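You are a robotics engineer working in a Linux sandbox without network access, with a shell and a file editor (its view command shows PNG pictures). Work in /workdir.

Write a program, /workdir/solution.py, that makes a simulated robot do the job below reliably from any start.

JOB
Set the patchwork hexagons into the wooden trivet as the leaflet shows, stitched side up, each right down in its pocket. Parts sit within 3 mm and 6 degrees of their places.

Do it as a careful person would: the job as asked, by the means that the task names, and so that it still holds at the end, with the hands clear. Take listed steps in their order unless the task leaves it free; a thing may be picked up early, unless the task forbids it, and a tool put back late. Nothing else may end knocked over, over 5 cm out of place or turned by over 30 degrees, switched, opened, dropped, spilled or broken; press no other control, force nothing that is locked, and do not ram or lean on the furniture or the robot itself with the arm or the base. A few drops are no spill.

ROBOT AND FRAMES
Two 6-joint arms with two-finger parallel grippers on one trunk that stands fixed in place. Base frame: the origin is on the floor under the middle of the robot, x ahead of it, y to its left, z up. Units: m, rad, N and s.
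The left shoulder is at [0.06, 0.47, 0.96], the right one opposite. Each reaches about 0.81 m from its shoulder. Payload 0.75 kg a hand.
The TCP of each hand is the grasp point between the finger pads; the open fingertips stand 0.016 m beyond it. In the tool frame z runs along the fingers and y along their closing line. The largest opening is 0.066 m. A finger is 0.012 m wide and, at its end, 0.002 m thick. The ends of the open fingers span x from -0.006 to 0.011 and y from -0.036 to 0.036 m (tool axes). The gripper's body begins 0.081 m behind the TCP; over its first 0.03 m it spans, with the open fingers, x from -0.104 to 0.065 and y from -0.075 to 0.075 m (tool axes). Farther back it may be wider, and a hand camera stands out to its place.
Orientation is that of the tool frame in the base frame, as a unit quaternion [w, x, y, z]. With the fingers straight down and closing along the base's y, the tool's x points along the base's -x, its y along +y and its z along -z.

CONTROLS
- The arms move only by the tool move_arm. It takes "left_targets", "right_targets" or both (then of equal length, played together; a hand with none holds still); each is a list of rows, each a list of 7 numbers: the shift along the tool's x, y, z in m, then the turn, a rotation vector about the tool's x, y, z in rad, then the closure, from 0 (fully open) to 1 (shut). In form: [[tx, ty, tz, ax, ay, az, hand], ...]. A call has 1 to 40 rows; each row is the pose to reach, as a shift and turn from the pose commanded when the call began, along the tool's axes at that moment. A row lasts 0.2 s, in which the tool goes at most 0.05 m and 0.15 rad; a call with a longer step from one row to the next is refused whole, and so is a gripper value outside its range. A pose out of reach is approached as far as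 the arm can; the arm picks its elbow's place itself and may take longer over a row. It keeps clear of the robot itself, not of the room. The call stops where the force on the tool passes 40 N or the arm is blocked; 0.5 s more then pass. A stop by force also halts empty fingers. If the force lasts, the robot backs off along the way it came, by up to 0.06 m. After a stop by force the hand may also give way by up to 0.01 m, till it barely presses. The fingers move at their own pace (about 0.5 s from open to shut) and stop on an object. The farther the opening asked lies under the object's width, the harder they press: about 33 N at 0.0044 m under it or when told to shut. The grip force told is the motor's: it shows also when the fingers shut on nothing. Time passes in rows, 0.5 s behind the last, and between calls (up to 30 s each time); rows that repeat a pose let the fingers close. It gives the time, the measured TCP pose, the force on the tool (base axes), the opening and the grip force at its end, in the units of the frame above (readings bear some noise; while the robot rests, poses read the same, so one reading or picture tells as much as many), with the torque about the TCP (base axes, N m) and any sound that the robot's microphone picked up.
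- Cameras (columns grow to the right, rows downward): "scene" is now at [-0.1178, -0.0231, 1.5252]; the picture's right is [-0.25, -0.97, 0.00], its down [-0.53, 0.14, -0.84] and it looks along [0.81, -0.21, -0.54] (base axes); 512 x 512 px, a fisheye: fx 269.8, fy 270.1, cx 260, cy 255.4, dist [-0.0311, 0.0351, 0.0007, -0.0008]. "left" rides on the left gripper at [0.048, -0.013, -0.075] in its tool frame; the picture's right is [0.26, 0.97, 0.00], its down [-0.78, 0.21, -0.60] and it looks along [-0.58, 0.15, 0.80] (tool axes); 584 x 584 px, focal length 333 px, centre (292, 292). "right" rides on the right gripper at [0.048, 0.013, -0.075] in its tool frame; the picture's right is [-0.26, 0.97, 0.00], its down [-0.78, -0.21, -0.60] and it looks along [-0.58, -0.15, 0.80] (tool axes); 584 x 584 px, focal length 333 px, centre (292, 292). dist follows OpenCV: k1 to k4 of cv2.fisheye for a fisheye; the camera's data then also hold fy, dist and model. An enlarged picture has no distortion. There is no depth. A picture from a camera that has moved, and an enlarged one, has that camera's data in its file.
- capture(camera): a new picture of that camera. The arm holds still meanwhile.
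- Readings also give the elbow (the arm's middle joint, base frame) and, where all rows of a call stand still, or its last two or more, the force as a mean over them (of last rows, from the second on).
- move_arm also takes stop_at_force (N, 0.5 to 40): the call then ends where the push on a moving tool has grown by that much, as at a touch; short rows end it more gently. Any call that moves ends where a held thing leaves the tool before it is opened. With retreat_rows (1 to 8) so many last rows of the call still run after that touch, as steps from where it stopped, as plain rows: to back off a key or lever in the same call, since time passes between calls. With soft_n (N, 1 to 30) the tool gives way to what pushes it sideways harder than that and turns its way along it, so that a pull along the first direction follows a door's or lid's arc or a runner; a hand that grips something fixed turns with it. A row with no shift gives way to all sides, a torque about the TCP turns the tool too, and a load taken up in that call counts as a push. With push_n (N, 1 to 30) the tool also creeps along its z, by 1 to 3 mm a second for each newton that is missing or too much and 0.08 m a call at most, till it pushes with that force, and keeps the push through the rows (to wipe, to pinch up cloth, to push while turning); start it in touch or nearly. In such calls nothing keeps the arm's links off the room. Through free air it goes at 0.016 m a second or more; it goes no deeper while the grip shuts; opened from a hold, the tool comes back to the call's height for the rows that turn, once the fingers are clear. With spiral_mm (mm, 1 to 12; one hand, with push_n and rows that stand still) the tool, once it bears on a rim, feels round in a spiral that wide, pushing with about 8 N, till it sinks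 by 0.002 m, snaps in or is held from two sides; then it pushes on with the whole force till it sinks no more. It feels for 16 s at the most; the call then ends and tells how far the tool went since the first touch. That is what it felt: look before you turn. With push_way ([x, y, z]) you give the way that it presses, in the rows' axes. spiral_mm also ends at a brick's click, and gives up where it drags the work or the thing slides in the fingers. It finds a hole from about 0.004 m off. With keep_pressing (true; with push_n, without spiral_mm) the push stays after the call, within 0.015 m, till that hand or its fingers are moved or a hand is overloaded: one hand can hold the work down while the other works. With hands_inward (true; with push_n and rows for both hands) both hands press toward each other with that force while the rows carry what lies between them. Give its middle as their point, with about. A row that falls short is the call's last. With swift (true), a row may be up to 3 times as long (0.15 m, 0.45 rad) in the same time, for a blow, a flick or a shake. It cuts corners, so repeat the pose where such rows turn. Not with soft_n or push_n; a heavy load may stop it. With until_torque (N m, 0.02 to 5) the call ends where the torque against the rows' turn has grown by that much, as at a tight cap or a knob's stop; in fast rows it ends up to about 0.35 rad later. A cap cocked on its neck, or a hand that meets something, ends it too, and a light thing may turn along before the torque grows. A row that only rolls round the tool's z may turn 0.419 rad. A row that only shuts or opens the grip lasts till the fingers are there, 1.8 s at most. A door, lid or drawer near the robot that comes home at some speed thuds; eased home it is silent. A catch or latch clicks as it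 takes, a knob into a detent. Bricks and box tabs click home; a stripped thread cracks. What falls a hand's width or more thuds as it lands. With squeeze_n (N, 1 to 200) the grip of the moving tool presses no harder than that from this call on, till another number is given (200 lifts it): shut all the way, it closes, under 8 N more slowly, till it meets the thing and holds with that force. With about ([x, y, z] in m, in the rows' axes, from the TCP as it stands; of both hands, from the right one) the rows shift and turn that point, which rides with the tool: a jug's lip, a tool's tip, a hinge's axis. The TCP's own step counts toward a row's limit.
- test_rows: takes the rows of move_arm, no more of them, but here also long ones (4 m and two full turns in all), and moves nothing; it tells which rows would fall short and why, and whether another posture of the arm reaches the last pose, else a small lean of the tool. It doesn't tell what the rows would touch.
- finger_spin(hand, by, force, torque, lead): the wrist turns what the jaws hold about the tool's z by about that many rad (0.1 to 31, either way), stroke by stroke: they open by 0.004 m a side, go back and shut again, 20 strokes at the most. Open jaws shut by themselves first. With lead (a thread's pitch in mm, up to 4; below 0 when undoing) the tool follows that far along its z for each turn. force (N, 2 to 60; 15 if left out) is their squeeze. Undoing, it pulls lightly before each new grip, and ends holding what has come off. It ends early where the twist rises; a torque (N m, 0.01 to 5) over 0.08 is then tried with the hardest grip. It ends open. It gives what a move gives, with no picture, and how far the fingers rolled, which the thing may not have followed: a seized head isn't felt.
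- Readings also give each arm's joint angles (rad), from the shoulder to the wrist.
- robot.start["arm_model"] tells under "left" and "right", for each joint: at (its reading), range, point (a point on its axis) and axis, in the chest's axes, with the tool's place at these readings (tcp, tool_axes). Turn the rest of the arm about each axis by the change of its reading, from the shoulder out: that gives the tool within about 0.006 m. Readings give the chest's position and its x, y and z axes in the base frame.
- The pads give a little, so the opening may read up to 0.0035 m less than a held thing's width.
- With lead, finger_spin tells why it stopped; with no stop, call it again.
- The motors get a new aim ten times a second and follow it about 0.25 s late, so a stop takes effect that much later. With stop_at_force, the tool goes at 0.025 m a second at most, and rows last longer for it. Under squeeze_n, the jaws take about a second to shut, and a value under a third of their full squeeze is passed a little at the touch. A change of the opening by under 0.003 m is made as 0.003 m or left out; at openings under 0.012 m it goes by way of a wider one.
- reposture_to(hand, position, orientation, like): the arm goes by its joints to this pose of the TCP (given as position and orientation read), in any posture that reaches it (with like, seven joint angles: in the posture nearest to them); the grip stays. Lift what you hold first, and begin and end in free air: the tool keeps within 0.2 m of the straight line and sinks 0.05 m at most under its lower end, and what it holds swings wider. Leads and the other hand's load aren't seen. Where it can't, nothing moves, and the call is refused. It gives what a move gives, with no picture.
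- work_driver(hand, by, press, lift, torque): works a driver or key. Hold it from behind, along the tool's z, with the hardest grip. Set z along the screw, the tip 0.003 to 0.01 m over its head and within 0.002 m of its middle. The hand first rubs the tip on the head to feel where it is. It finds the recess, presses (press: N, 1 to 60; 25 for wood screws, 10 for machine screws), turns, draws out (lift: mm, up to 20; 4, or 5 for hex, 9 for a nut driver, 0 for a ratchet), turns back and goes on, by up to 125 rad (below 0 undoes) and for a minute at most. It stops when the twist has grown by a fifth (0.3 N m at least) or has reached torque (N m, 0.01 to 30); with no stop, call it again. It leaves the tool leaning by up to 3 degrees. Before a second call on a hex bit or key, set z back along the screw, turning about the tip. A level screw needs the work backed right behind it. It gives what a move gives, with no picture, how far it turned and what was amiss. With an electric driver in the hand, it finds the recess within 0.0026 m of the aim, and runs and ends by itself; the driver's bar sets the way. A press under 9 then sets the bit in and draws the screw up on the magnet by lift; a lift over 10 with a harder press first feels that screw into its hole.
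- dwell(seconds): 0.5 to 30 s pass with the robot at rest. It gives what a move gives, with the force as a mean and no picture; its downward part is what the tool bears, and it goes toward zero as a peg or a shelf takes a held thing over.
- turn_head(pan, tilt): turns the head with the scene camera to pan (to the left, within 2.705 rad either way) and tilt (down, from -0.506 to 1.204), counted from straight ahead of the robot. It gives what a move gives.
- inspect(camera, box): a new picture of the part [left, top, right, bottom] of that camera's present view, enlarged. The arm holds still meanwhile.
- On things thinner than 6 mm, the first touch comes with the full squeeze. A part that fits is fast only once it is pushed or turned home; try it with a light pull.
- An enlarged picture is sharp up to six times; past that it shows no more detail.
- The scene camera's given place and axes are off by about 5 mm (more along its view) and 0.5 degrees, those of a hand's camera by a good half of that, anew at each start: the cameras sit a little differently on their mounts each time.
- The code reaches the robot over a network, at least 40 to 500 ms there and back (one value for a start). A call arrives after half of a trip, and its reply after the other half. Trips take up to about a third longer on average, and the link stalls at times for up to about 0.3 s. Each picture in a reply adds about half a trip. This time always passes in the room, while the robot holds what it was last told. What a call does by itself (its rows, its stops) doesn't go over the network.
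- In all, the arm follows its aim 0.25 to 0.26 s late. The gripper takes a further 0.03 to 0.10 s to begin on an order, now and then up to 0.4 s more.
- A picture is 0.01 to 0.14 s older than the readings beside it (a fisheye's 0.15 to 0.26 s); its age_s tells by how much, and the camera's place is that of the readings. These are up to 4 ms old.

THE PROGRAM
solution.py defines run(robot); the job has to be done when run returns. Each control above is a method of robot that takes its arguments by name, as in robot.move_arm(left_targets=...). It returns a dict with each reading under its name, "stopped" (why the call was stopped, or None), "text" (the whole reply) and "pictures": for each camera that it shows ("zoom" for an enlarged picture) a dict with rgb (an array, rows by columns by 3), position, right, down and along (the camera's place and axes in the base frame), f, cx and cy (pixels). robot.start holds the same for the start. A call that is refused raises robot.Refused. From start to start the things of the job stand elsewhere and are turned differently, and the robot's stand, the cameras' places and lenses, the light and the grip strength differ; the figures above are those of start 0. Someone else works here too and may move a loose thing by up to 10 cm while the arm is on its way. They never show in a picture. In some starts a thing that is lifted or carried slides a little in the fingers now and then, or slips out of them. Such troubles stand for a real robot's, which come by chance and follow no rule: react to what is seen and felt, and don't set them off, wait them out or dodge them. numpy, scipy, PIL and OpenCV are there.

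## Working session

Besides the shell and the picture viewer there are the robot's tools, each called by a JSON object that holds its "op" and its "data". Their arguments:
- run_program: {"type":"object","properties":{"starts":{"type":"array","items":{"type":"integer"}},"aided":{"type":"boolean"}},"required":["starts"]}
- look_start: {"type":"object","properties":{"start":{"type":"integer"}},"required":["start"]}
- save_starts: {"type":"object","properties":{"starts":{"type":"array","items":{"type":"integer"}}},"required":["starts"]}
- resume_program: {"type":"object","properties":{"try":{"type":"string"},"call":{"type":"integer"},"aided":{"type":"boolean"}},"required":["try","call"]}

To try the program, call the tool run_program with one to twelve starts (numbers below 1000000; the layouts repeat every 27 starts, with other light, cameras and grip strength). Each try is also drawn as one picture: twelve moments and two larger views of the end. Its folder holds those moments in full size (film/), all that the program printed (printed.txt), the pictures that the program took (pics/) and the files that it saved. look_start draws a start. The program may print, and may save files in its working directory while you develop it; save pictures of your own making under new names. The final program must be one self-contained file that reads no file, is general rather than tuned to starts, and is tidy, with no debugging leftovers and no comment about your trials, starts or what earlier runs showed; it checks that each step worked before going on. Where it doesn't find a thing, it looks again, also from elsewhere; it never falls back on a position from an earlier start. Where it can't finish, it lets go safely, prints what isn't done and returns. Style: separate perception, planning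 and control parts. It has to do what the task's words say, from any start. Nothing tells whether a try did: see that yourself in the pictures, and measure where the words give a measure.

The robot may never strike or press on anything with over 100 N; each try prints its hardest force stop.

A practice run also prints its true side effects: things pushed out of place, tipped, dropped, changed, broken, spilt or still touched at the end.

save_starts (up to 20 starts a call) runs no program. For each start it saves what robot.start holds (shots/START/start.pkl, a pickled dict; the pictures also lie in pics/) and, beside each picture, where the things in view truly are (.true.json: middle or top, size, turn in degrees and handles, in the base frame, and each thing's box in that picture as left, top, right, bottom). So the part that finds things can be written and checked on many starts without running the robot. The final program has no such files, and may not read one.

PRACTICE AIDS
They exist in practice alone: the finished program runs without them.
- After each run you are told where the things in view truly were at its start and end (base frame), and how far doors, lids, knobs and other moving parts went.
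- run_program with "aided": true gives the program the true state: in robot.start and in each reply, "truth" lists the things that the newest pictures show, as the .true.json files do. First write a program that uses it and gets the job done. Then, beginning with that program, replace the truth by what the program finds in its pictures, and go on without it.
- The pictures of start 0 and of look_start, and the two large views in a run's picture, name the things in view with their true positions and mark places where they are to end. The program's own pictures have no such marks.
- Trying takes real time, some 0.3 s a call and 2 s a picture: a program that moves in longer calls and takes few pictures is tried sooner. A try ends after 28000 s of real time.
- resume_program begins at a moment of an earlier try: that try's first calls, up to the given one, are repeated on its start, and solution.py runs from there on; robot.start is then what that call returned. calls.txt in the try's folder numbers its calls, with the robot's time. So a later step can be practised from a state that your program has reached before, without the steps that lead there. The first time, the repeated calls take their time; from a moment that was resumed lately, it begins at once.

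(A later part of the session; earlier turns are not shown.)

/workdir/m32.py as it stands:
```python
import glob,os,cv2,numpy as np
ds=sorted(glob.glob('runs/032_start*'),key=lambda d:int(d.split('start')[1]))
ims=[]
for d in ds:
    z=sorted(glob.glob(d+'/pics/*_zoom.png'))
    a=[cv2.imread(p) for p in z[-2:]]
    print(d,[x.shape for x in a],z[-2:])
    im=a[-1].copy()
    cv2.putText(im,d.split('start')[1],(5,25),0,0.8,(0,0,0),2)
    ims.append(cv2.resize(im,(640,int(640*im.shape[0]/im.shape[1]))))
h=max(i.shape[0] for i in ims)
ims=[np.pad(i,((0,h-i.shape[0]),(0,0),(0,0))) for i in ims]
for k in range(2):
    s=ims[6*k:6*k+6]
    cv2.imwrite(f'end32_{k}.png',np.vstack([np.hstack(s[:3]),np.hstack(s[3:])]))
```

{"op": "run_program", "data": {"starts": [623449,104780,703075,332177,832246,780162,310474,330441,453558,123228,228722,266716]}}

```text
start 623449: the program ran to its end; ended at 624 s after 367 calls; force stops 0; side effects: none; picture: runs/043_start623449/film.png
truly, at the start (base frame, m): trivet base middle [0.52, 0.05, 0.756], turned -90.0 degrees; yellow hexagon middle [0.554, 0.237, 0.756], turned 118.0 degrees; yellow hexagon middle [0.666, 0.219, 0.756], turned -20.0 degrees; red hexagon middle [0.512, -0.222, 0.756], turned 123.0 degrees; red hexagon middle [0.645, -0.123, 0.756], turned -18.0 degrees; pink hexagon middle [0.6, -0.354, 0.749], turned 57.0 degrees; pink hexagon middle [0.47, 0.237, 0.756], turned 103.0 degrees; blue hexagon middle [0.606, 0.344, 0.756], turned 163.0 degrees; blue hexagon middle [0.363, -0.148, 0.756], turned -101.0 degrees; blue hexagon middle [0.387, 0.237, 0.756], turned 136.0 degrees; blue hexagon middle [0.47, -0.137, 0.756], turned 100.0 degrees; green hexagon middle [0.512, 0.322, 0.756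], turned 138.0 degrees; green hexagon middle [0.425, -0.25, 0.756], turned -11.0 degrees; green hexagon middle [0.429, 0.322, 0.756], turned 127.0 degrees; green hexagon middle [0.554, -0.137, 0.756], turned 98.0 degrees; trivet parts board middle [0.512, 0.05, 0.744], turned -90.0 degrees
truly, at the end (base frame, m): trivet base middle [0.523, 0.047, 0.756], turned -90.0 degrees; yellow hexagon middle [0.535, 0.048, 0.766], turned 89.0 degrees; yellow hexagon middle [0.485, 0.048, 0.766], turned -30.0 degrees; red hexagon middle [0.51, 0.005, 0.766], turned 150.0 degrees; red hexagon middle [0.511, 0.091, 0.766], turned 30.0 degrees; pink hexagon middle [0.435, 0.049, 0.766], turned 149.0 degrees; pink hexagon middle [0.585, 0.047, 0.766], turned 29.0 degrees; blue hexagon middle [0.46, 0.092, 0.766], turned 149.0 degrees; blue hexagon middle [0.559, 0.004, 0.766], turned -90.0 degrees; blue hexagon middle [0.561, 0.091, 0.766], turned 150.0 degrees; blue hexagon middle [0.46, 0.005, 0.766], turned 150.0 degrees; green hexagon middle [0.536, 0.134, 0.766], turned 149.0 degrees; green hexagon middle [0.484, -0.039, 0.766], turned 30.0 degrees; green hexagon middle [0.485, 0.135, 0.766], turned 150.0 degrees; green hexagon middle [0.534, -0.039, 0.766], turned 89.0 degrees; red napkin middle [0.645, 0.474, 0.762], its own corners [[0.556, 0.559, 0.759], [0.555, 0.394, 0.744], [0.724, 0.394, 0.771], [0.72, 0.559, 0.779]], 42% lying open
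Done: all hexagons sit in their pockets.

start 104780: the program ran to its end; ended at 500 s after 333 calls; force stops 0; side effects: none; picture: runs/043_start104780/film.png
truly, at the start (base frame, m): trivet base middle [0.52, 0.0, 0.756], turned -90.0 degrees; yellow hexagon middle [0.554, 0.187, 0.756], turned 118.0 degrees; yellow hexagon middle [0.637, 0.187, 0.756], turned 105.0 degrees; red hexagon middle [0.512, -0.272, 0.756], turned 123.0 degrees; red hexagon middle [0.646, -0.182, 0.756], turned 16.0 degrees; pink hexagon middle [0.613, -0.298, 0.756], turned -126.0 degrees; pink hexagon middle [0.468, 0.207, 0.756], turned -177.0 degrees; blue hexagon middle [0.595, 0.272, 0.756], turned 107.0 degrees; blue hexagon middle [0.387, -0.187, 0.756], turned 145.0 degrees; blue hexagon middle [0.394, 0.171, 0.756], turned -74.0 degrees; blue hexagon middle [0.47, -0.187, 0.756], turned 100.0 degrees; green hexagon middle [0.498, 0.316, 0.756], turned 148.0 degrees; green hexagon middle [0.415, -0.265, 0.756], turned 169.0 degrees; green hexagon middle [0.414, 0.287, 0.756], turned -155.0 degrees; green hexagon middle [0.554, -0.187, 0.756], turned 98.0 degrees; trivet parts board middle [0.512, 0.0, 0.744], turned -90.0 degrees
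truly, at the end (base frame, m): trivet base middle [0.524, -0.001, 0.756], turned -90.0 degrees; yellow hexagon middle [0.486, -0.001, 0.766], turned 90.0 degrees; yellow hexagon middle [0.536, -0.001, 0.766], turned 90.0 degrees; red hexagon middle [0.511, 0.042, 0.766], turned 150.0 degrees; red hexagon middle [0.511, -0.044, 0.766], turned 30.0 degrees; pink hexagon middle [0.586, -0.001, 0.766], turned -30.0 degrees; pink hexagon middle [0.436, -0.001, 0.766], turned 150.0 degrees; blue hexagon middle [0.461, 0.043, 0.766], turned 91.0 degrees; blue hexagon middle [0.46, -0.044, 0.766], turned 150.0 degrees; blue hexagon middle [0.561, 0.043, 0.766], turned -90.0 degrees; blue hexagon middle [0.561, -0.044, 0.766], turned 150.0 degrees; green hexagon middle [0.537, 0.086, 0.766], turned 150.0 degrees; green hexagon middle [0.486, -0.087, 0.766], turned 150.0 degrees; green hexagon middle [0.486, 0.086, 0.766], turned -149.0 degrees; green hexagon middle [0.535, -0.087, 0.766], turned 90.0 degrees
Done: all hexagons sit in their pockets.

start 703075: the program ran to its end; ended at 551 s after 334 calls; force stops 0; side effects: none; picture: runs/043_start703075/film.png
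truly, at the start (base frame, m): trivet base middle [0.47, 0.133, 0.756], turned -88.0 degrees; yellow hexagon middle [0.499, 0.321, 0.756], turned 120.0 degrees; yellow hexagon middle [0.582, 0.323, 0.756], turned 106.0 degrees; red hexagon middle [0.47, -0.139, 0.756], turned 124.0 degrees; red hexagon middle [0.592, -0.051, 0.756], turned 126.0 degrees; pink hexagon middle [0.558, -0.183, 0.756], turned -14.0 degrees; pink hexagon middle [0.415, 0.319, 0.756], turned 105.0 degrees; blue hexagon middle [0.538, 0.407, 0.756], turned 108.0 degrees; blue hexagon middle [0.289, -0.072, 0.754], turned -11.0 degrees; blue hexagon middle [0.302, 0.308, 0.756], turned -31.0 degrees; blue hexagon middle [0.425, -0.055, 0.756], turned 101.0 degrees; green hexagon middle [0.455, 0.405, 0.756], turned 139.0 degrees; green hexagon middle [0.415, -0.254, 0.749], turned 165.0 degrees; green hexagon middle [0.372, 0.403, 0.756], turned 129.0 degrees; green hexagon middle [0.509, -0.053, 0.756], turned 99.0 degrees; trivet parts board middle [0.462, 0.133, 0.744], turned -88.0 degrees
truly, at the end (base frame, m): trivet base middle [0.473, 0.133, 0.756], turned -89.0 degrees; yellow hexagon middle [0.435, 0.132, 0.766], turned 91.0 degrees; yellow hexagon middle [0.485, 0.133, 0.766], turned 91.0 degrees; red hexagon middle [0.459, 0.176, 0.766], turned 151.0 degrees; red hexagon middle [0.461, 0.09, 0.766], turned 151.0 degrees; pink hexagon middle [0.385, 0.131, 0.766], turned 31.0 degrees; pink hexagon middle [0.535, 0.134, 0.766], turned 91.0 degrees; blue hexagon middle [0.411, 0.088, 0.766], turned 91.0 degrees; blue hexagon middle [0.511, 0.09, 0.766], turned 31.0 degrees; blue hexagon middle [0.409, 0.175, 0.766], turned -29.0 degrees; blue hexagon middle [0.509, 0.177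, 0.766], turned 91.0 degrees; green hexagon middle [0.483, 0.219, 0.766], turned 91.0 degrees; green hexagon middle [0.487, 0.046, 0.766], turned -149.0 degrees; green hexagon middle [0.432, 0.218, 0.766], turned 91.0 degrees; green hexagon middle [0.436, 0.045, 0.766], turned 91.0 degrees; red napkin middle [0.595, 0.574, 0.762], its own corners [[0.506, 0.659, 0.759], [0.505, 0.494, 0.744], [0.674, 0.493, 0.771], [0.67, 0.659, 0.779]], 42% lying open
Done: all hexagons sit in their pockets.

start 332177: the program ran to its end; ended at 585 s after 353 calls; force stops 0; side effects: none; picture: runs/043_start332177/film.png
truly, at the start (base frame, m): trivet base middle [0.528, 0.09, 0.756], turned -87.0 degrees; yellow hexagon middle [0.552, 0.278, 0.756], turned 121.0 degrees; yellow hexagon middle [0.635, 0.283, 0.756], turned 108.0 degrees; red hexagon middle [0.535, -0.182, 0.756], turned 126.0 degrees; red hexagon middle [0.655, -0.091, 0.756], turned 128.0 degrees; pink hexagon middle [0.633, -0.213, 0.756], turned 22.0 degrees; pink hexagon middle [0.468, 0.274, 0.756], turned 106.0 degrees; blue hexagon middle [0.608, 0.359, 0.756], turned 88.0 degrees; blue hexagon middle [0.389, -0.092, 0.756], turned 94.0 degrees; blue hexagon middle [0.385, 0.269, 0.756], turned 139.0 degrees; blue hexagon middle [0.488, -0.1, 0.756], turned 103.0 degrees; green hexagon middle [0.505, 0.361, 0.756], turned 141.0 degrees; green hexagon middle [0.426, -0.204, 0.756], turned 89.0 degrees; green hexagon middle [0.422, 0.356, 0.756], turned 130.0 degrees; green hexagon middle [0.572, -0.095, 0.756], turned 101.0 degrees; trivet parts board middle [0.52, 0.089, 0.744], turned -87.0 degrees
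truly, at the end (base frame, m): trivet base middle [0.532, 0.088, 0.756], turned -87.0 degrees; yellow hexagon middle [0.543, 0.089, 0.766], turned 93.0 degrees; yellow hexagon middle [0.494, 0.086, 0.766], turned 94.0 degrees; red hexagon middle [0.521, 0.045, 0.766], turned -147.0 degrees; red hexagon middle [0.516, 0.131, 0.766], turned 153.0 degrees; pink hexagon middle [0.594, 0.092, 0.766], turned 33.0 degrees; pink hexagon middle [0.443, 0.083, 0.766], turned 93.0 degrees; blue hexagon middle [0.566, 0.134, 0.766], turned 93.0 degrees; blue hexagon middle [0.471, 0.041, 0.766], turned 93.0 degrees; blue hexagon middle [0.571, 0.047, 0.766], turned 93.0 degrees; blue hexagon middle [0.466, 0.128, 0.766], turned 153.0 degrees; green hexagon middle [0.539, 0.175, 0.766], turned 153.0 degrees; green hexagon middle [0.498, 0.0, 0.766], turned 93.0 degrees; green hexagon middle [0.488, 0.172, 0.766], turned 92.0 degrees; green hexagon middle [0.549, 0.002, 0.766], turned 153.0 degrees; red napkin middle [0.645, 0.524, 0.762], its own corners [[0.556, 0.609, 0.759], [0.555, 0.444, 0.744], [0.724, 0.443, 0.771], [0.72, 0.609, 0.779]], 42% lying open
Done: all hexagons sit in their pockets.

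start 832246: the program ran to its end; ended at 731 s after 421 calls; force stops 0; side effects: none; picture: runs/043_start832246/film.png
truly, at the start (base frame, m): trivet base middle [0.52, 0.1, 0.756], turned -90.0 degrees; yellow hexagon middle [0.554, 0.287, 0.756], turned 118.0 degrees; yellow hexagon middle [0.668, 0.277, 0.756], turned -113.0 degrees; red hexagon middle [0.512, -0.172, 0.756], turned 123.0 degrees; red hexagon middle [0.637, -0.087, 0.756], turned 124.0 degrees; pink hexagon middle [0.524, -0.315, 0.749], turned 104.0 degrees; pink hexagon middle [0.47, 0.287, 0.756], turned 103.0 degrees; blue hexagon middle [0.595, 0.372, 0.756], turned 107.0 degrees; blue hexagon middle [0.387, -0.087, 0.756], turned 145.0 degrees; blue hexagon middle [0.387, 0.287, 0.756], turned 136.0 degrees; blue hexagon middle [0.47, -0.087, 0.756], turned 100.0 degrees; green hexagon middle [0.512, 0.372, 0.756], turned 138.0 degrees; green hexagon middle [0.415, -0.214, 0.756], turned -165.0 degrees; green hexagon middle [0.429, 0.372, 0.756], turned 127.0 degrees; green hexagon middle [0.554, -0.087, 0.756], turned 98.0 degrees; trivet parts board middle [0.512, 0.1, 0.744], turned -90.0 degrees
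truly, at the end (base frame, m): trivet base middle [0.523, 0.098, 0.756], turned -90.0 degrees; yellow hexagon middle [0.535, 0.099, 0.766], turned 90.0 degrees; yellow hexagon middle [0.486, 0.098, 0.766], turned -89.0 degrees; red hexagon middle [0.51, 0.141, 0.766], turned 150.0 degrees; red hexagon middle [0.511, 0.055, 0.766], turned 150.0 degrees; pink hexagon middle [0.585, 0.099, 0.766], turned 90.0 degrees; pink hexagon middle [0.435, 0.098, 0.766], turned 91.0 degrees; blue hexagon middle [0.46, 0.055, 0.766], turned 91.0 degrees; blue hexagon middle [0.561, 0.055, 0.766], turned 150.0 degrees; blue hexagon middle [0.46, 0.141, 0.766], turned 150.0 degrees; blue hexagon middle [0.56, 0.142, 0.766], turned 90.0 degrees; green hexagon middle [0.536, 0.011, 0.766], turned 90.0 degrees; green hexagon middle [0.484, 0.185, 0.766], turned -90.0 degrees; green hexagon middle [0.534, 0.185, 0.766], turned 90.0 degrees; green hexagon middle [0.486, 0.012, 0.766], turned 90.0 degrees; red napkin middle [0.645, 0.524, 0.762], its own corners [[0.556, 0.609, 0.759], [0.555, 0.444, 0.744], [0.724, 0.443, 0.771], [0.72, 0.609, 0.779]], 42% lying open
Done: all hexagons sit in their pockets.

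start 780162: the program ran to its end; ended at 535 s after 353 calls; force stops 0; side effects: none; picture: runs/043_start780162/film.png
truly, at the start (base frame, m): trivet base middle [0.57, 0.05, 0.756], turned -90.0 degrees; yellow hexagon middle [0.604, 0.237, 0.756], turned 118.0 degrees; yellow hexagon middle [0.717, 0.229, 0.756], turned -139.0 degrees; red hexagon middle [0.562, -0.222, 0.756], turned 123.0 degrees; red hexagon middle [0.687, -0.137, 0.756], turned 124.0 degrees; pink hexagon middle [0.672, -0.288, 0.753], turned 46.0 degrees; pink hexagon middle [0.52, 0.237, 0.756], turned 103.0 degrees; blue hexagon middle [0.645, 0.322, 0.756], turned 107.0 degrees; blue hexagon middle [0.429, -0.134, 0.756], turned -45.0 degrees; blue hexagon middle [0.437, 0.237, 0.756], turned 136.0 degrees; blue hexagon middle [0.52, -0.137, 0.756], turned 100.0 degrees; green hexagon middle [0.562, 0.322, 0.756], turned 138.0 degrees; green hexagon middle [0.479, -0.222, 0.756], turned 98.0 degrees; green hexagon middle [0.483, 0.342, 0.756], turned 11.0 degrees; green hexagon middle [0.604, -0.137, 0.756], turned 98.0 degrees; trivet parts board middle [0.562, 0.05, 0.744], turned -90.0 degrees
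truly, at the end (base frame, m): trivet base middle [0.575, 0.052, 0.756], turned -89.0 degrees; yellow hexagon middle [0.537, 0.051, 0.766], turned 91.0 degrees; yellow hexagon middle [0.587, 0.052, 0.766], turned -148.0 degrees; red hexagon middle [0.562, 0.009, 0.766], turned -149.0 degrees; red hexagon middle [0.561, 0.095, 0.766], turned 151.0 degrees; pink hexagon middle [0.487, 0.051, 0.766], turned 91.0 degrees; pink hexagon middle [0.637, 0.053, 0.766], turned 31.0 degrees; blue hexagon middle [0.512, 0.008, 0.766], turned 91.0 degrees; blue hexagon middle [0.511, 0.095, 0.766], turned 31.0 degrees; blue hexagon middle [0.611, 0.096, 0.766], turned 91.0 degrees; blue hexagon middle [0.612, 0.009, 0.766], turned 151.0 degrees; green hexagon middle [0.586, 0.139, 0.766], turned 91.0 degrees; green hexagon middle [0.538, -0.035, 0.766], turned 91.0 degrees; green hexagon middle [0.535, 0.138, 0.766], turned -29.0 degrees; green hexagon middle [0.588, -0.035, 0.766], turned 151.0 degrees
Done: all hexagons sit in their pockets.

start 310474: the program ran to its end; ended at 721 s after 412 calls; force stops 0; side effects: none; picture: runs/043_start310474/film.png
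truly, at the start (base frame, m): trivet base middle [0.576, -0.057, 0.756], turned -90.0 degrees; yellow hexagon middle [0.611, 0.13, 0.756], turned 118.0 degrees; yellow hexagon middle [0.694, 0.13, 0.756], turned 105.0 degrees; red hexagon middle [0.568, -0.329, 0.756], turned 122.0 degrees; red hexagon middle [0.723, -0.233, 0.756], turned -48.0 degrees; pink hexagon middle [0.651, -0.329, 0.756], turned 91.0 degrees; pink hexagon middle [0.527, 0.13, 0.756], turned 103.0 degrees; blue hexagon middle [0.66, 0.234, 0.756], turned -8.0 degrees; blue hexagon middle [0.384, -0.16, 0.754], turned 75.0 degrees; blue hexagon middle [0.407, 0.163, 0.756], turned 5.0 degrees; blue hexagon middle [0.526, -0.244, 0.756], turned 99.0 degrees; green hexagon middle [0.569, 0.215, 0.756], turned 138.0 degrees; green hexagon middle [0.464, -0.329, 0.756], turned 68.0 degrees; green hexagon middle [0.486, 0.215, 0.756], turned 127.0 degrees; green hexagon middle [0.61, -0.244, 0.756], turned 97.0 degrees; trivet parts board middle [0.568, -0.057, 0.744], turned -90.0 degrees
truly, at the end (base frame, m): trivet base middle [0.581, -0.057, 0.756], turned -90.0 degrees; yellow hexagon middle [0.543, -0.056, 0.766], turned 90.0 degrees; yellow hexagon middle [0.593, -0.057, 0.766], turned 150.0 degrees; red hexagon middle [0.568, -0.1, 0.766], turned 149.0 degrees; red hexagon middle [0.568, -0.014, 0.766], turned -30.0 degrees; pink hexagon middle [0.643, -0.057, 0.766], turned 151.0 degrees; pink hexagon middle [0.493, -0.057, 0.766], turned 30.0 degrees; blue hexagon middle [0.518, -0.014, 0.766], turned -30.0 degrees; blue hexagon middle [0.618, -0.013, 0.766], turned 150.0 degrees; blue hexagon middle [0.618, -0.1, 0.766], turned 30.0 degrees; blue hexagon middle [0.518, -0.1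, 0.766], turned 90.0 degrees; green hexagon middle [0.543, 0.03, 0.766], turned 149.0 degrees; green hexagon middle [0.543, -0.144, 0.766], turned 90.0 degrees; green hexagon middle [0.593, 0.03, 0.766], turned 90.0 degrees; green hexagon middle [0.594, -0.143, 0.766], turned 90.0 degrees
Done: all hexagons sit in their pockets.

start 330441: the program ran to its end; ended at 548 s after 356 calls; force stops 0; side effects: none; picture: runs/043_start330441/film.png
truly, at the start (base frame, m): trivet base middle [0.57, 0.0, 0.756], turned -90.0 degrees; yellow hexagon middle [0.604, 0.187, 0.756], turned 118.0 degrees; yellow hexagon middle [0.716, 0.174, 0.756], turned -41.0 degrees; red hexagon middle [0.562, -0.272, 0.756], turned 123.0 degrees; red hexagon middle [0.687, -0.187, 0.756], turned 124.0 degrees; pink hexagon middle [0.653, -0.419, 0.749], turned 3.0 degrees; pink hexagon middle [0.522, 0.162, 0.756], turned -178.0 degrees; blue hexagon middle [0.659, 0.287, 0.756], turned 51.0 degrees; blue hexagon middle [0.4, -0.21, 0.756], turned -151.0 degrees; blue hexagon middle [0.437, 0.187, 0.756], turned 136.0 degrees; blue hexagon middle [0.521, -0.177, 0.756], turned -147.0 degrees; green hexagon middle [0.562, 0.272, 0.756], turned 138.0 degrees; green hexagon middle [0.485, -0.376, 0.749], turned -168.0 degrees; green hexagon middle [0.474, 0.287, 0.756], turned -177.0 degrees; green hexagon middle [0.604, -0.187, 0.756], turned 98.0 degrees; trivet parts board middle [0.562, 0.0, 0.744], turned -90.0 degrees
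truly, at the end (base frame, m): trivet base middle [0.572, 0.0, 0.756], turned -90.0 degrees; yellow hexagon middle [0.534, 0.0, 0.766], turned 91.0 degrees; yellow hexagon middle [0.584, 0.0, 0.766], turned -92.0 degrees; red hexagon middle [0.559, -0.043, 0.766], turned 150.0 degrees; red hexagon middle [0.559, 0.043, 0.766], turned 150.0 degrees; pink hexagon middle [0.485, 0.0, 0.766], turned 90.0 degrees; pink hexagon middle [0.634, 0.0, 0.766], turned 150.0 degrees; blue hexagon middle [0.509, -0.043, 0.766], turned 30.0 degrees; blue hexagon middle [0.609, -0.044, 0.766], turned -90.0 degrees; blue hexagon middle [0.609, 0.043, 0.766], turned 90.0 degrees; blue hexagon middle [0.509, 0.044, 0.766], turned -90.0 degrees; green hexagon middle [0.534, 0.087, 0.766], turned 149.0 degrees; green hexagon middle [0.584, -0.087, 0.766], turned -150.0 degrees; green hexagon middle [0.585, 0.087, 0.766], turned 150.0 degrees; green hexagon middle [0.534, -0.086, 0.766], turned 89.0 degrees
Done: all hexagons sit in their pockets.

start 453558: the program ran to its end; ended at 553 s after 371 calls; force stops 0; side effects: none; picture: runs/043_start453558/film.png
truly, at the start (base frame, m): trivet base middle [0.52, 0.1, 0.756], turned -90.0 degrees; yellow hexagon middle [0.554, 0.287, 0.756], turned 118.0 degrees; yellow hexagon middle [0.65, 0.285, 0.756], turned -129.0 degrees; red hexagon middle [0.512, -0.172, 0.756], turned 123.0 degrees; red hexagon middle [0.665, -0.069, 0.756], turned 168.0 degrees; pink hexagon middle [0.615, -0.219, 0.756], turned 122.0 degrees; pink hexagon middle [0.47, 0.287, 0.756], turned 103.0 degrees; blue hexagon middle [0.595, 0.372, 0.756], turned 107.0 degrees; blue hexagon middle [0.356, -0.089, 0.756], turned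 -20.0 degrees; blue hexagon middle [0.387, 0.287, 0.756], turned 136.0 degrees; blue hexagon middle [0.47, -0.087, 0.756], turned 100.0 degrees; green hexagon middle [0.512, 0.372, 0.756], turned 138.0 degrees; green hexagon middle [0.417, -0.289, 0.749], turned -9.0 degrees; green hexagon middle [0.429, 0.372, 0.756], turned 127.0 degrees; green hexagon middle [0.554, -0.087, 0.756], turned 98.0 degrees; trivet parts board middle [0.512, 0.1, 0.744], turned -90.0 degrees
truly, at the end (base frame, m): trivet base middle [0.521, 0.099, 0.756], turned -91.0 degrees; yellow hexagon middle [0.533, 0.099, 0.766], turned 89.0 degrees; yellow hexagon middle [0.484, 0.101, 0.766], turned -92.0 degrees; red hexagon middle [0.507, 0.057, 0.766], turned 149.0 degrees; red hexagon middle [0.51, 0.143, 0.766], turned -91.0 degrees; pink hexagon middle [0.434, 0.102, 0.766], turned -151.0 degrees; pink hexagon middle [0.584, 0.098, 0.766], turned 29.0 degrees; blue hexagon middle [0.558, 0.055, 0.766], turned 89.0 degrees; blue hexagon middle [0.46, 0.144, 0.766], turned -32.0 degrees; blue hexagon middle [0.559, 0.142, 0.766], turned 149.0 degrees; blue hexagon middle [0.458, 0.057, 0.766], turned 149.0 degrees; green hexagon middle [0.536, 0.186, 0.766], turned 89.0 degrees; green hexagon middle [0.531, 0.012, 0.766], turned 29.0 degrees; green hexagon middle [0.485, 0.187, 0.766], turned 88.0 degrees; green hexagon middle [0.481, 0.013, 0.766], turned 89.0 degrees; red napkin middle [0.645, 0.524, 0.762], its own corners [[0.556, 0.609, 0.759], [0.555, 0.444, 0.744], [0.724, 0.443, 0.771], [0.72, 0.609, 0.779]], 42% lying open
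Done: all hexagons sit in their pockets.

start 123228: the program ran to its end; ended at 541 s after 356 calls; force stops 1, the hardest at 40 N; side effects: none; picture: runs/043_start123228/film.png
truly, at the start (base frame, m): trivet base middle [0.57, 0.05, 0.756], turned -90.0 degrees; yellow hexagon middle [0.604, 0.237, 0.756], turned 118.0 degrees; yellow hexagon middle [0.687, 0.237, 0.756], turned 105.0 degrees; red hexagon middle [0.562, -0.222, 0.756], turned 123.0 degrees; red hexagon middle [0.687, -0.137, 0.756], turned 124.0 degrees; pink hexagon middle [0.704, -0.282, 0.754], turned 30.0 degrees; pink hexagon middle [0.52, 0.237, 0.756], turned 103.0 degrees; blue hexagon middle [0.67, 0.319, 0.756], turned 113.0 degrees; blue hexagon middle [0.437, -0.137, 0.756], turned 145.0 degrees; blue hexagon middle [0.429, 0.251, 0.756], turned 179.0 degrees; blue hexagon middle [0.52, -0.137, 0.756], turned 100.0 degrees; green hexagon middle [0.562, 0.322, 0.756], turned 138.0 degrees; green hexagon middle [0.479, -0.222, 0.756], turned 98.0 degrees; green hexagon middle [0.48, 0.373, 0.756], turned -24.0 degrees; green hexagon middle [0.604, -0.137, 0.756], turned 98.0 degrees; trivet parts board middle [0.562, 0.05, 0.744], turned -90.0 degrees
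truly, at the end (base frame, m): trivet base middle [0.569, 0.052, 0.756], turned -91.0 degrees; yellow hexagon middle [0.531, 0.053, 0.766], turned 89.0 degrees; yellow hexagon middle [0.581, 0.052, 0.766], turned 89.0 degrees; red hexagon middle [0.555, 0.01, 0.766], turned -151.0 degrees; red hexagon middle [0.556, 0.096, 0.766], turned 149.0 degrees; pink hexagon middle [0.631, 0.051, 0.766], turned 29.0 degrees; pink hexagon middle [0.481, 0.054, 0.766], turned 89.0 degrees; blue hexagon middle [0.506, 0.097, 0.766], turned 89.0 degrees; blue hexagon middle [0.605, 0.008, 0.766], turned 149.0 degrees; blue hexagon middle [0.607, 0.095, 0.766], turned 149.0 degrees; blue hexagon middle [0.505, 0.01, 0.766], turned 149.0 degrees; green hexagon middle [0.583, 0.138, 0.766], turned 149.0 degrees; green hexagon middle [0.579, -0.035, 0.766], turned 149.0 degrees; green hexagon middle [0.532, 0.14, 0.766], turned -91.0 degrees; green hexagon middle [0.53, -0.034, 0.766], turned 149.0 degrees
Done: all hexagons sit in their pockets.

start 228722: the program ran to its end; ended at 494 s after 333 calls; force stops 0; side effects: none; picture: runs/043_start228722/film.png
truly, at the start (base frame, m): trivet base middle [0.57, 0.05, 0.756], turned -90.0 degrees; yellow hexagon middle [0.604, 0.237, 0.756], turned 118.0 degrees; yellow hexagon middle [0.687, 0.237, 0.756], turned 105.0 degrees; red hexagon middle [0.562, -0.222, 0.756], turned 123.0 degrees; red hexagon middle [0.676, -0.126, 0.756], turned -92.0 degrees; pink hexagon middle [0.657, -0.234, 0.756], turned -4.0 degrees; pink hexagon middle [0.52, 0.237, 0.756], turned 103.0 degrees; blue hexagon middle [0.645, 0.322, 0.756], turned 107.0 degrees; blue hexagon middle [0.389, -0.132, 0.756], turned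 137.0 degrees; blue hexagon middle [0.437, 0.237, 0.756], turned 136.0 degrees; blue hexagon middle [0.52, -0.137, 0.756], turned 100.0 degrees; green hexagon middle [0.562, 0.322, 0.756], turned 138.0 degrees; green hexagon middle [0.448, -0.354, 0.749], turned 60.0 degrees; green hexagon middle [0.471, 0.329, 0.756], turned -5.0 degrees; green hexagon middle [0.604, -0.137, 0.756], turned 98.0 degrees; trivet parts board middle [0.562, 0.05, 0.744], turned -90.0 degrees
truly, at the end (base frame, m): trivet base middle [0.573, 0.049, 0.756], turned -91.0 degrees; yellow hexagon middle [0.535, 0.05, 0.766], turned 89.0 degrees; yellow hexagon middle [0.585, 0.049, 0.766], turned 89.0 degrees; red hexagon middle [0.559, 0.007, 0.766], turned -151.0 degrees; red hexagon middle [0.561, 0.093, 0.766], turned -31.0 degrees; pink hexagon middle [0.485, 0.051, 0.766], turned 29.0 degrees; pink hexagon middle [0.635, 0.048, 0.766], turned 30.0 degrees; blue hexagon middle [0.509, 0.007, 0.766], turned 29.0 degrees; blue hexagon middle [0.511, 0.094, 0.766], turned 149.0 degrees; blue hexagon middle [0.611, 0.092, 0.766], turned 89.0 degrees; blue hexagon middle [0.609, 0.005, 0.766], turned 149.0 degrees; green hexagon middle [0.537, 0.137, 0.766], turned 149.0 degrees; green hexagon middle [0.584, -0.038, 0.766], turned 149.0 degrees; green hexagon middle [0.587, 0.136, 0.766], turned -32.0 degrees; green hexagon middle [0.533, -0.037, 0.766], turned 149.0 degrees
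Done: all hexagons sit in their pockets.

start 266716: the program ran to its end; ended at 554 s after 337 calls; force stops 0; side effects: none; picture: runs/043_start266716/film.png
truly, at the start (base frame, m): trivet base middle [0.52, 0.1, 0.756], turned -90.0 degrees; yellow hexagon middle [0.554, 0.287, 0.756], turned 118.0 degrees; yellow hexagon middle [0.637, 0.287, 0.756], turned 105.0 degrees; red hexagon middle [0.512, -0.172, 0.756], turned 123.0 degrees; red hexagon middle [0.649, -0.076, 0.756], turned 176.0 degrees; pink hexagon middle [0.605, -0.177, 0.756], turned -147.0 degrees; pink hexagon middle [0.47, 0.287, 0.756], turned 103.0 degrees; blue hexagon middle [0.595, 0.372, 0.756], turned 107.0 degrees; blue hexagon middle [0.364, -0.074, 0.756], turned -23.0 degrees; blue hexagon middle [0.387, 0.287, 0.756], turned 136.0 degrees; blue hexagon middle [0.47, -0.087, 0.756], turned 100.0 degrees; green hexagon middle [0.512, 0.372, 0.756], turned 138.0 degrees; green hexagon middle [0.523, -0.286, 0.749], turned -71.0 degrees; green hexagon middle [0.405, 0.387, 0.756], turned -119.0 degrees; green hexagon middle [0.539, -0.078, 0.756], turned -172.0 degrees; trivet parts board middle [0.512, 0.1, 0.744], turned -90.0 degrees
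truly, at the end (base frame, m): trivet base middle [0.521, 0.099, 0.756], turned -91.0 degrees; yellow hexagon middle [0.532, 0.098, 0.766], turned 89.0 degrees; yellow hexagon middle [0.483, 0.1, 0.766], turned 89.0 degrees; red hexagon middle [0.508, 0.143, 0.766], turned -151.0 degrees; red hexagon middle [0.506, 0.056, 0.766], turned -152.0 degrees; pink hexagon middle [0.433, 0.101, 0.766], turned -91.0 degrees; pink hexagon middle [0.582, 0.097, 0.766], turned 29.0 degrees; blue hexagon middle [0.559, 0.142, 0.766], turned 89.0 degrees; blue hexagon middle [0.557, 0.055, 0.766], turned -31.0 degrees; blue hexagon middle [0.459, 0.144, 0.766], turned 149.0 degrees; blue hexagon middle [0.456, 0.057, 0.766], turned 89.0 degrees; green hexagon middle [0.535, 0.185, 0.766], turned 89.0 degrees; green hexagon middle [0.531, 0.012, 0.766], turned -32.0 degrees; green hexagon middle [0.484, 0.187, 0.766], turned -151.0 degrees; green hexagon middle [0.48, 0.013, 0.766], turned -151.0 degrees; red napkin middle [0.645, 0.524, 0.762], its own corners [[0.556, 0.609, 0.759], [0.555, 0.444, 0.744], [0.724, 0.443, 0.771], [0.72, 0.609, 0.779]], 42% lying open
Done: all hexagons sit in their pockets.
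```

```bash
cd /workdir && sed -e "s/032_start/043_start/; s/end32_/end043_/" m32.py > m043.py && python m043.py; python m41c.py 043; echo; grep -n -i "dwell\|stopp" runs/043_start123228/calls.txt | head; ls runs/043_start123228; cat runs/043_start123228/printed.txt | tail
```

```text
runs/043_start104780 [(512, 512, 3), (512, 512, 3)] ['runs/043_start104780/pics/375_zoom.png', 'runs/043_start104780/pics/376_zoom.png']
runs/043_start123228 [(512, 512, 3), (512, 512, 3)] ['runs/043_start123228/pics/400_zoom.png', 'runs/043_start123228/pics/401_zoom.png']
runs/043_start228722 [(512, 512, 3), (512, 512, 3)] ['runs/043_start228722/pics/375_zoom.png', 'runs/043_start228722/pics/376_zoom.png']
runs/043_start266716 [(512, 512, 3), (512, 512, 3)] ['runs/043_start266716/pics/381_zoom.png', 'runs/043_start266716/pics/382_zoom.png']
runs/043_start310474 [(512, 512, 3), (512, 512, 3)] ['runs/043_start310474/pics/461_zoom.png', 'runs/043_start310474/pics/462_zoom.png']
runs/043_start330441 [(512, 512, 3), (512, 512, 3)] ['runs/043_start330441/pics/399_zoom.png', 'runs/043_start330441/pics/400_zoom.png']
runs/043_start332177 [(512, 512, 3), (512, 512, 3)] ['runs/043_start332177/pics/398_zoom.png', 'runs/043_start332177/pics/399_zoom.png']
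runs/043_start453558 [(512, 512, 3), (512, 512, 3)] ['runs/043_start453558/pics/416_zoom.png', 'runs/043_start453558/pics/417_zoom.png']
runs/043_start623449 [(512, 512, 3), (512, 512, 3)] ['runs/043_start623449/pics/413_zoom.png', 'runs/043_start623449/pics/414_zoom.png']
runs/043_start703075 [(512, 512, 3), (512, 512, 3)] ['runs/043_start703075/pics/379_zoom.png', 'runs/043_start703075/pics/380_zoom.png']
runs/043_start780162 [(512, 512, 3), (512, 512, 3)] ['runs/043_start780162/pics/395_zoom.png', 'runs/043_start780162/pics/396_zoom.png']
runs/043_start832246 [(512, 512, 3), (512, 512, 3)] ['runs/043_start832246/pics/471_zoom.png', 'runs/043_start832246/pics/472_zoom.png']
104780 14 extra: [(3, 'RcmcmRII'), (7, 'RcmcmmmcmmDmRII')]
123228 13 extra: [(4, 'RcmcmmmcmmcmmmmmRII'), (7, 'RcRRcmcmmmcmmcmmmmmRII'), (10, 'RcmcmmmcmmcmcmcmDmcRII')]
228722 14 extra: [(4, 'RcRRcmcmmmmcmmcmmmmmRII'), (6, 'RcmcmmmmcmmmmmcmmcmcmcmcmmcRII')]
266716 14 extra: [(3, 'RcmcmmmmcmmmmmcmmcmcmcmmcRII'), (4, 'RcmcmmmmcmmcmmmmmRII')]
310474 14 extra: [(2, 'RcmcmmmcmmmmmcmmmmmcmmcmmmmRII'), (5, 'RcmcmmmmcmmmmmcmmcmcmcmcmmcRII'), (6, 'RcmcmmmcmmmmmcmmcmcmcmcmmcRII'), (10, 'RcRRcRRcmcmmmcmmcmcmcmcmcmcmmcRII'), (11, 'RcmcmmmmcmmcmmmmRII'), (14, 'RcmcmmmcmmcmcmcmcmcmcmcmcmmcRII'), (16, 'RcRII')]
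330441 14 extra: [(2, 'RcmcmmmcmmmmmcmmmmmcmmcmmmmRII'), (6, 'RcmcmmmcmmmmmcmmcmcmcmcmmcRII'), (12, 'RcmcmRII')]
332177 14 extra: [(4, 'RcmcmmmcmmcmmmmRII'), (7, 'RcmcmmmcmmcmmmmRII'), (12, 'RcmcmmmmcmmmmmcmmcmcmcmmcRII')]
453558 14 extra: [(4, 'RcmcmmmcmmmmmcmmcmmmmmmRII'), (6, 'RcRRcRRcmcmmmmcmmmmmmmRII')]
623449 14 extra: [(2, 'RcmcmmmcmmmmmcmmmmmcmmcmcmcmmcRII'), (3, 'RcmcmRII'), (5, 'RcmcmmmcmmcmmmmRII'), (10, 'RcRRcRRcmcmmmcmmmmmcmmmmmcmmcmcmcmmcRII')]
703075 14 extra: [(4, 'RcmcmmmcmmcmmmmmRII')]
780162 14 extra: [(4, 'RcmcmmmcmmmmmcmmcmmmmRII'), (5, 'RcmcmmmcmmmmmcmmcmcmcmcmcmmcRII')]
832246 14 extra: [(2, 'RcmcmmmmcmmmmmcmmcmcmcmmcRII'), (4, 'RcmcmmmcmmcmmmmRII'), (5, 'RcmcmmmcmmmmmcmmcmcmcmcmmcRII'), (6, 'RcmcmmmmcmmmmmcmmcmcmcmmcRII'), (7, 'RcmcmmmcmmcmmmmmRII'), (10, 'RcmcmmmmcmmmmmcmmcmcmcmmcRII'), (12, 'RcmcmmmmmcmmmmmcmmcmcmcmmcRII'), (16, 'RcmcmmmmcmmcmmmmRII'), (17, 'RcmcmmmmcmmmmmcmmmmmcmmcmcmcmmcRII')]

218:218 336.8 s dwell
calls.txt
film
film.png
pics
printed.txt
solution.py
Done: all hexagons sit in their pockets.
```

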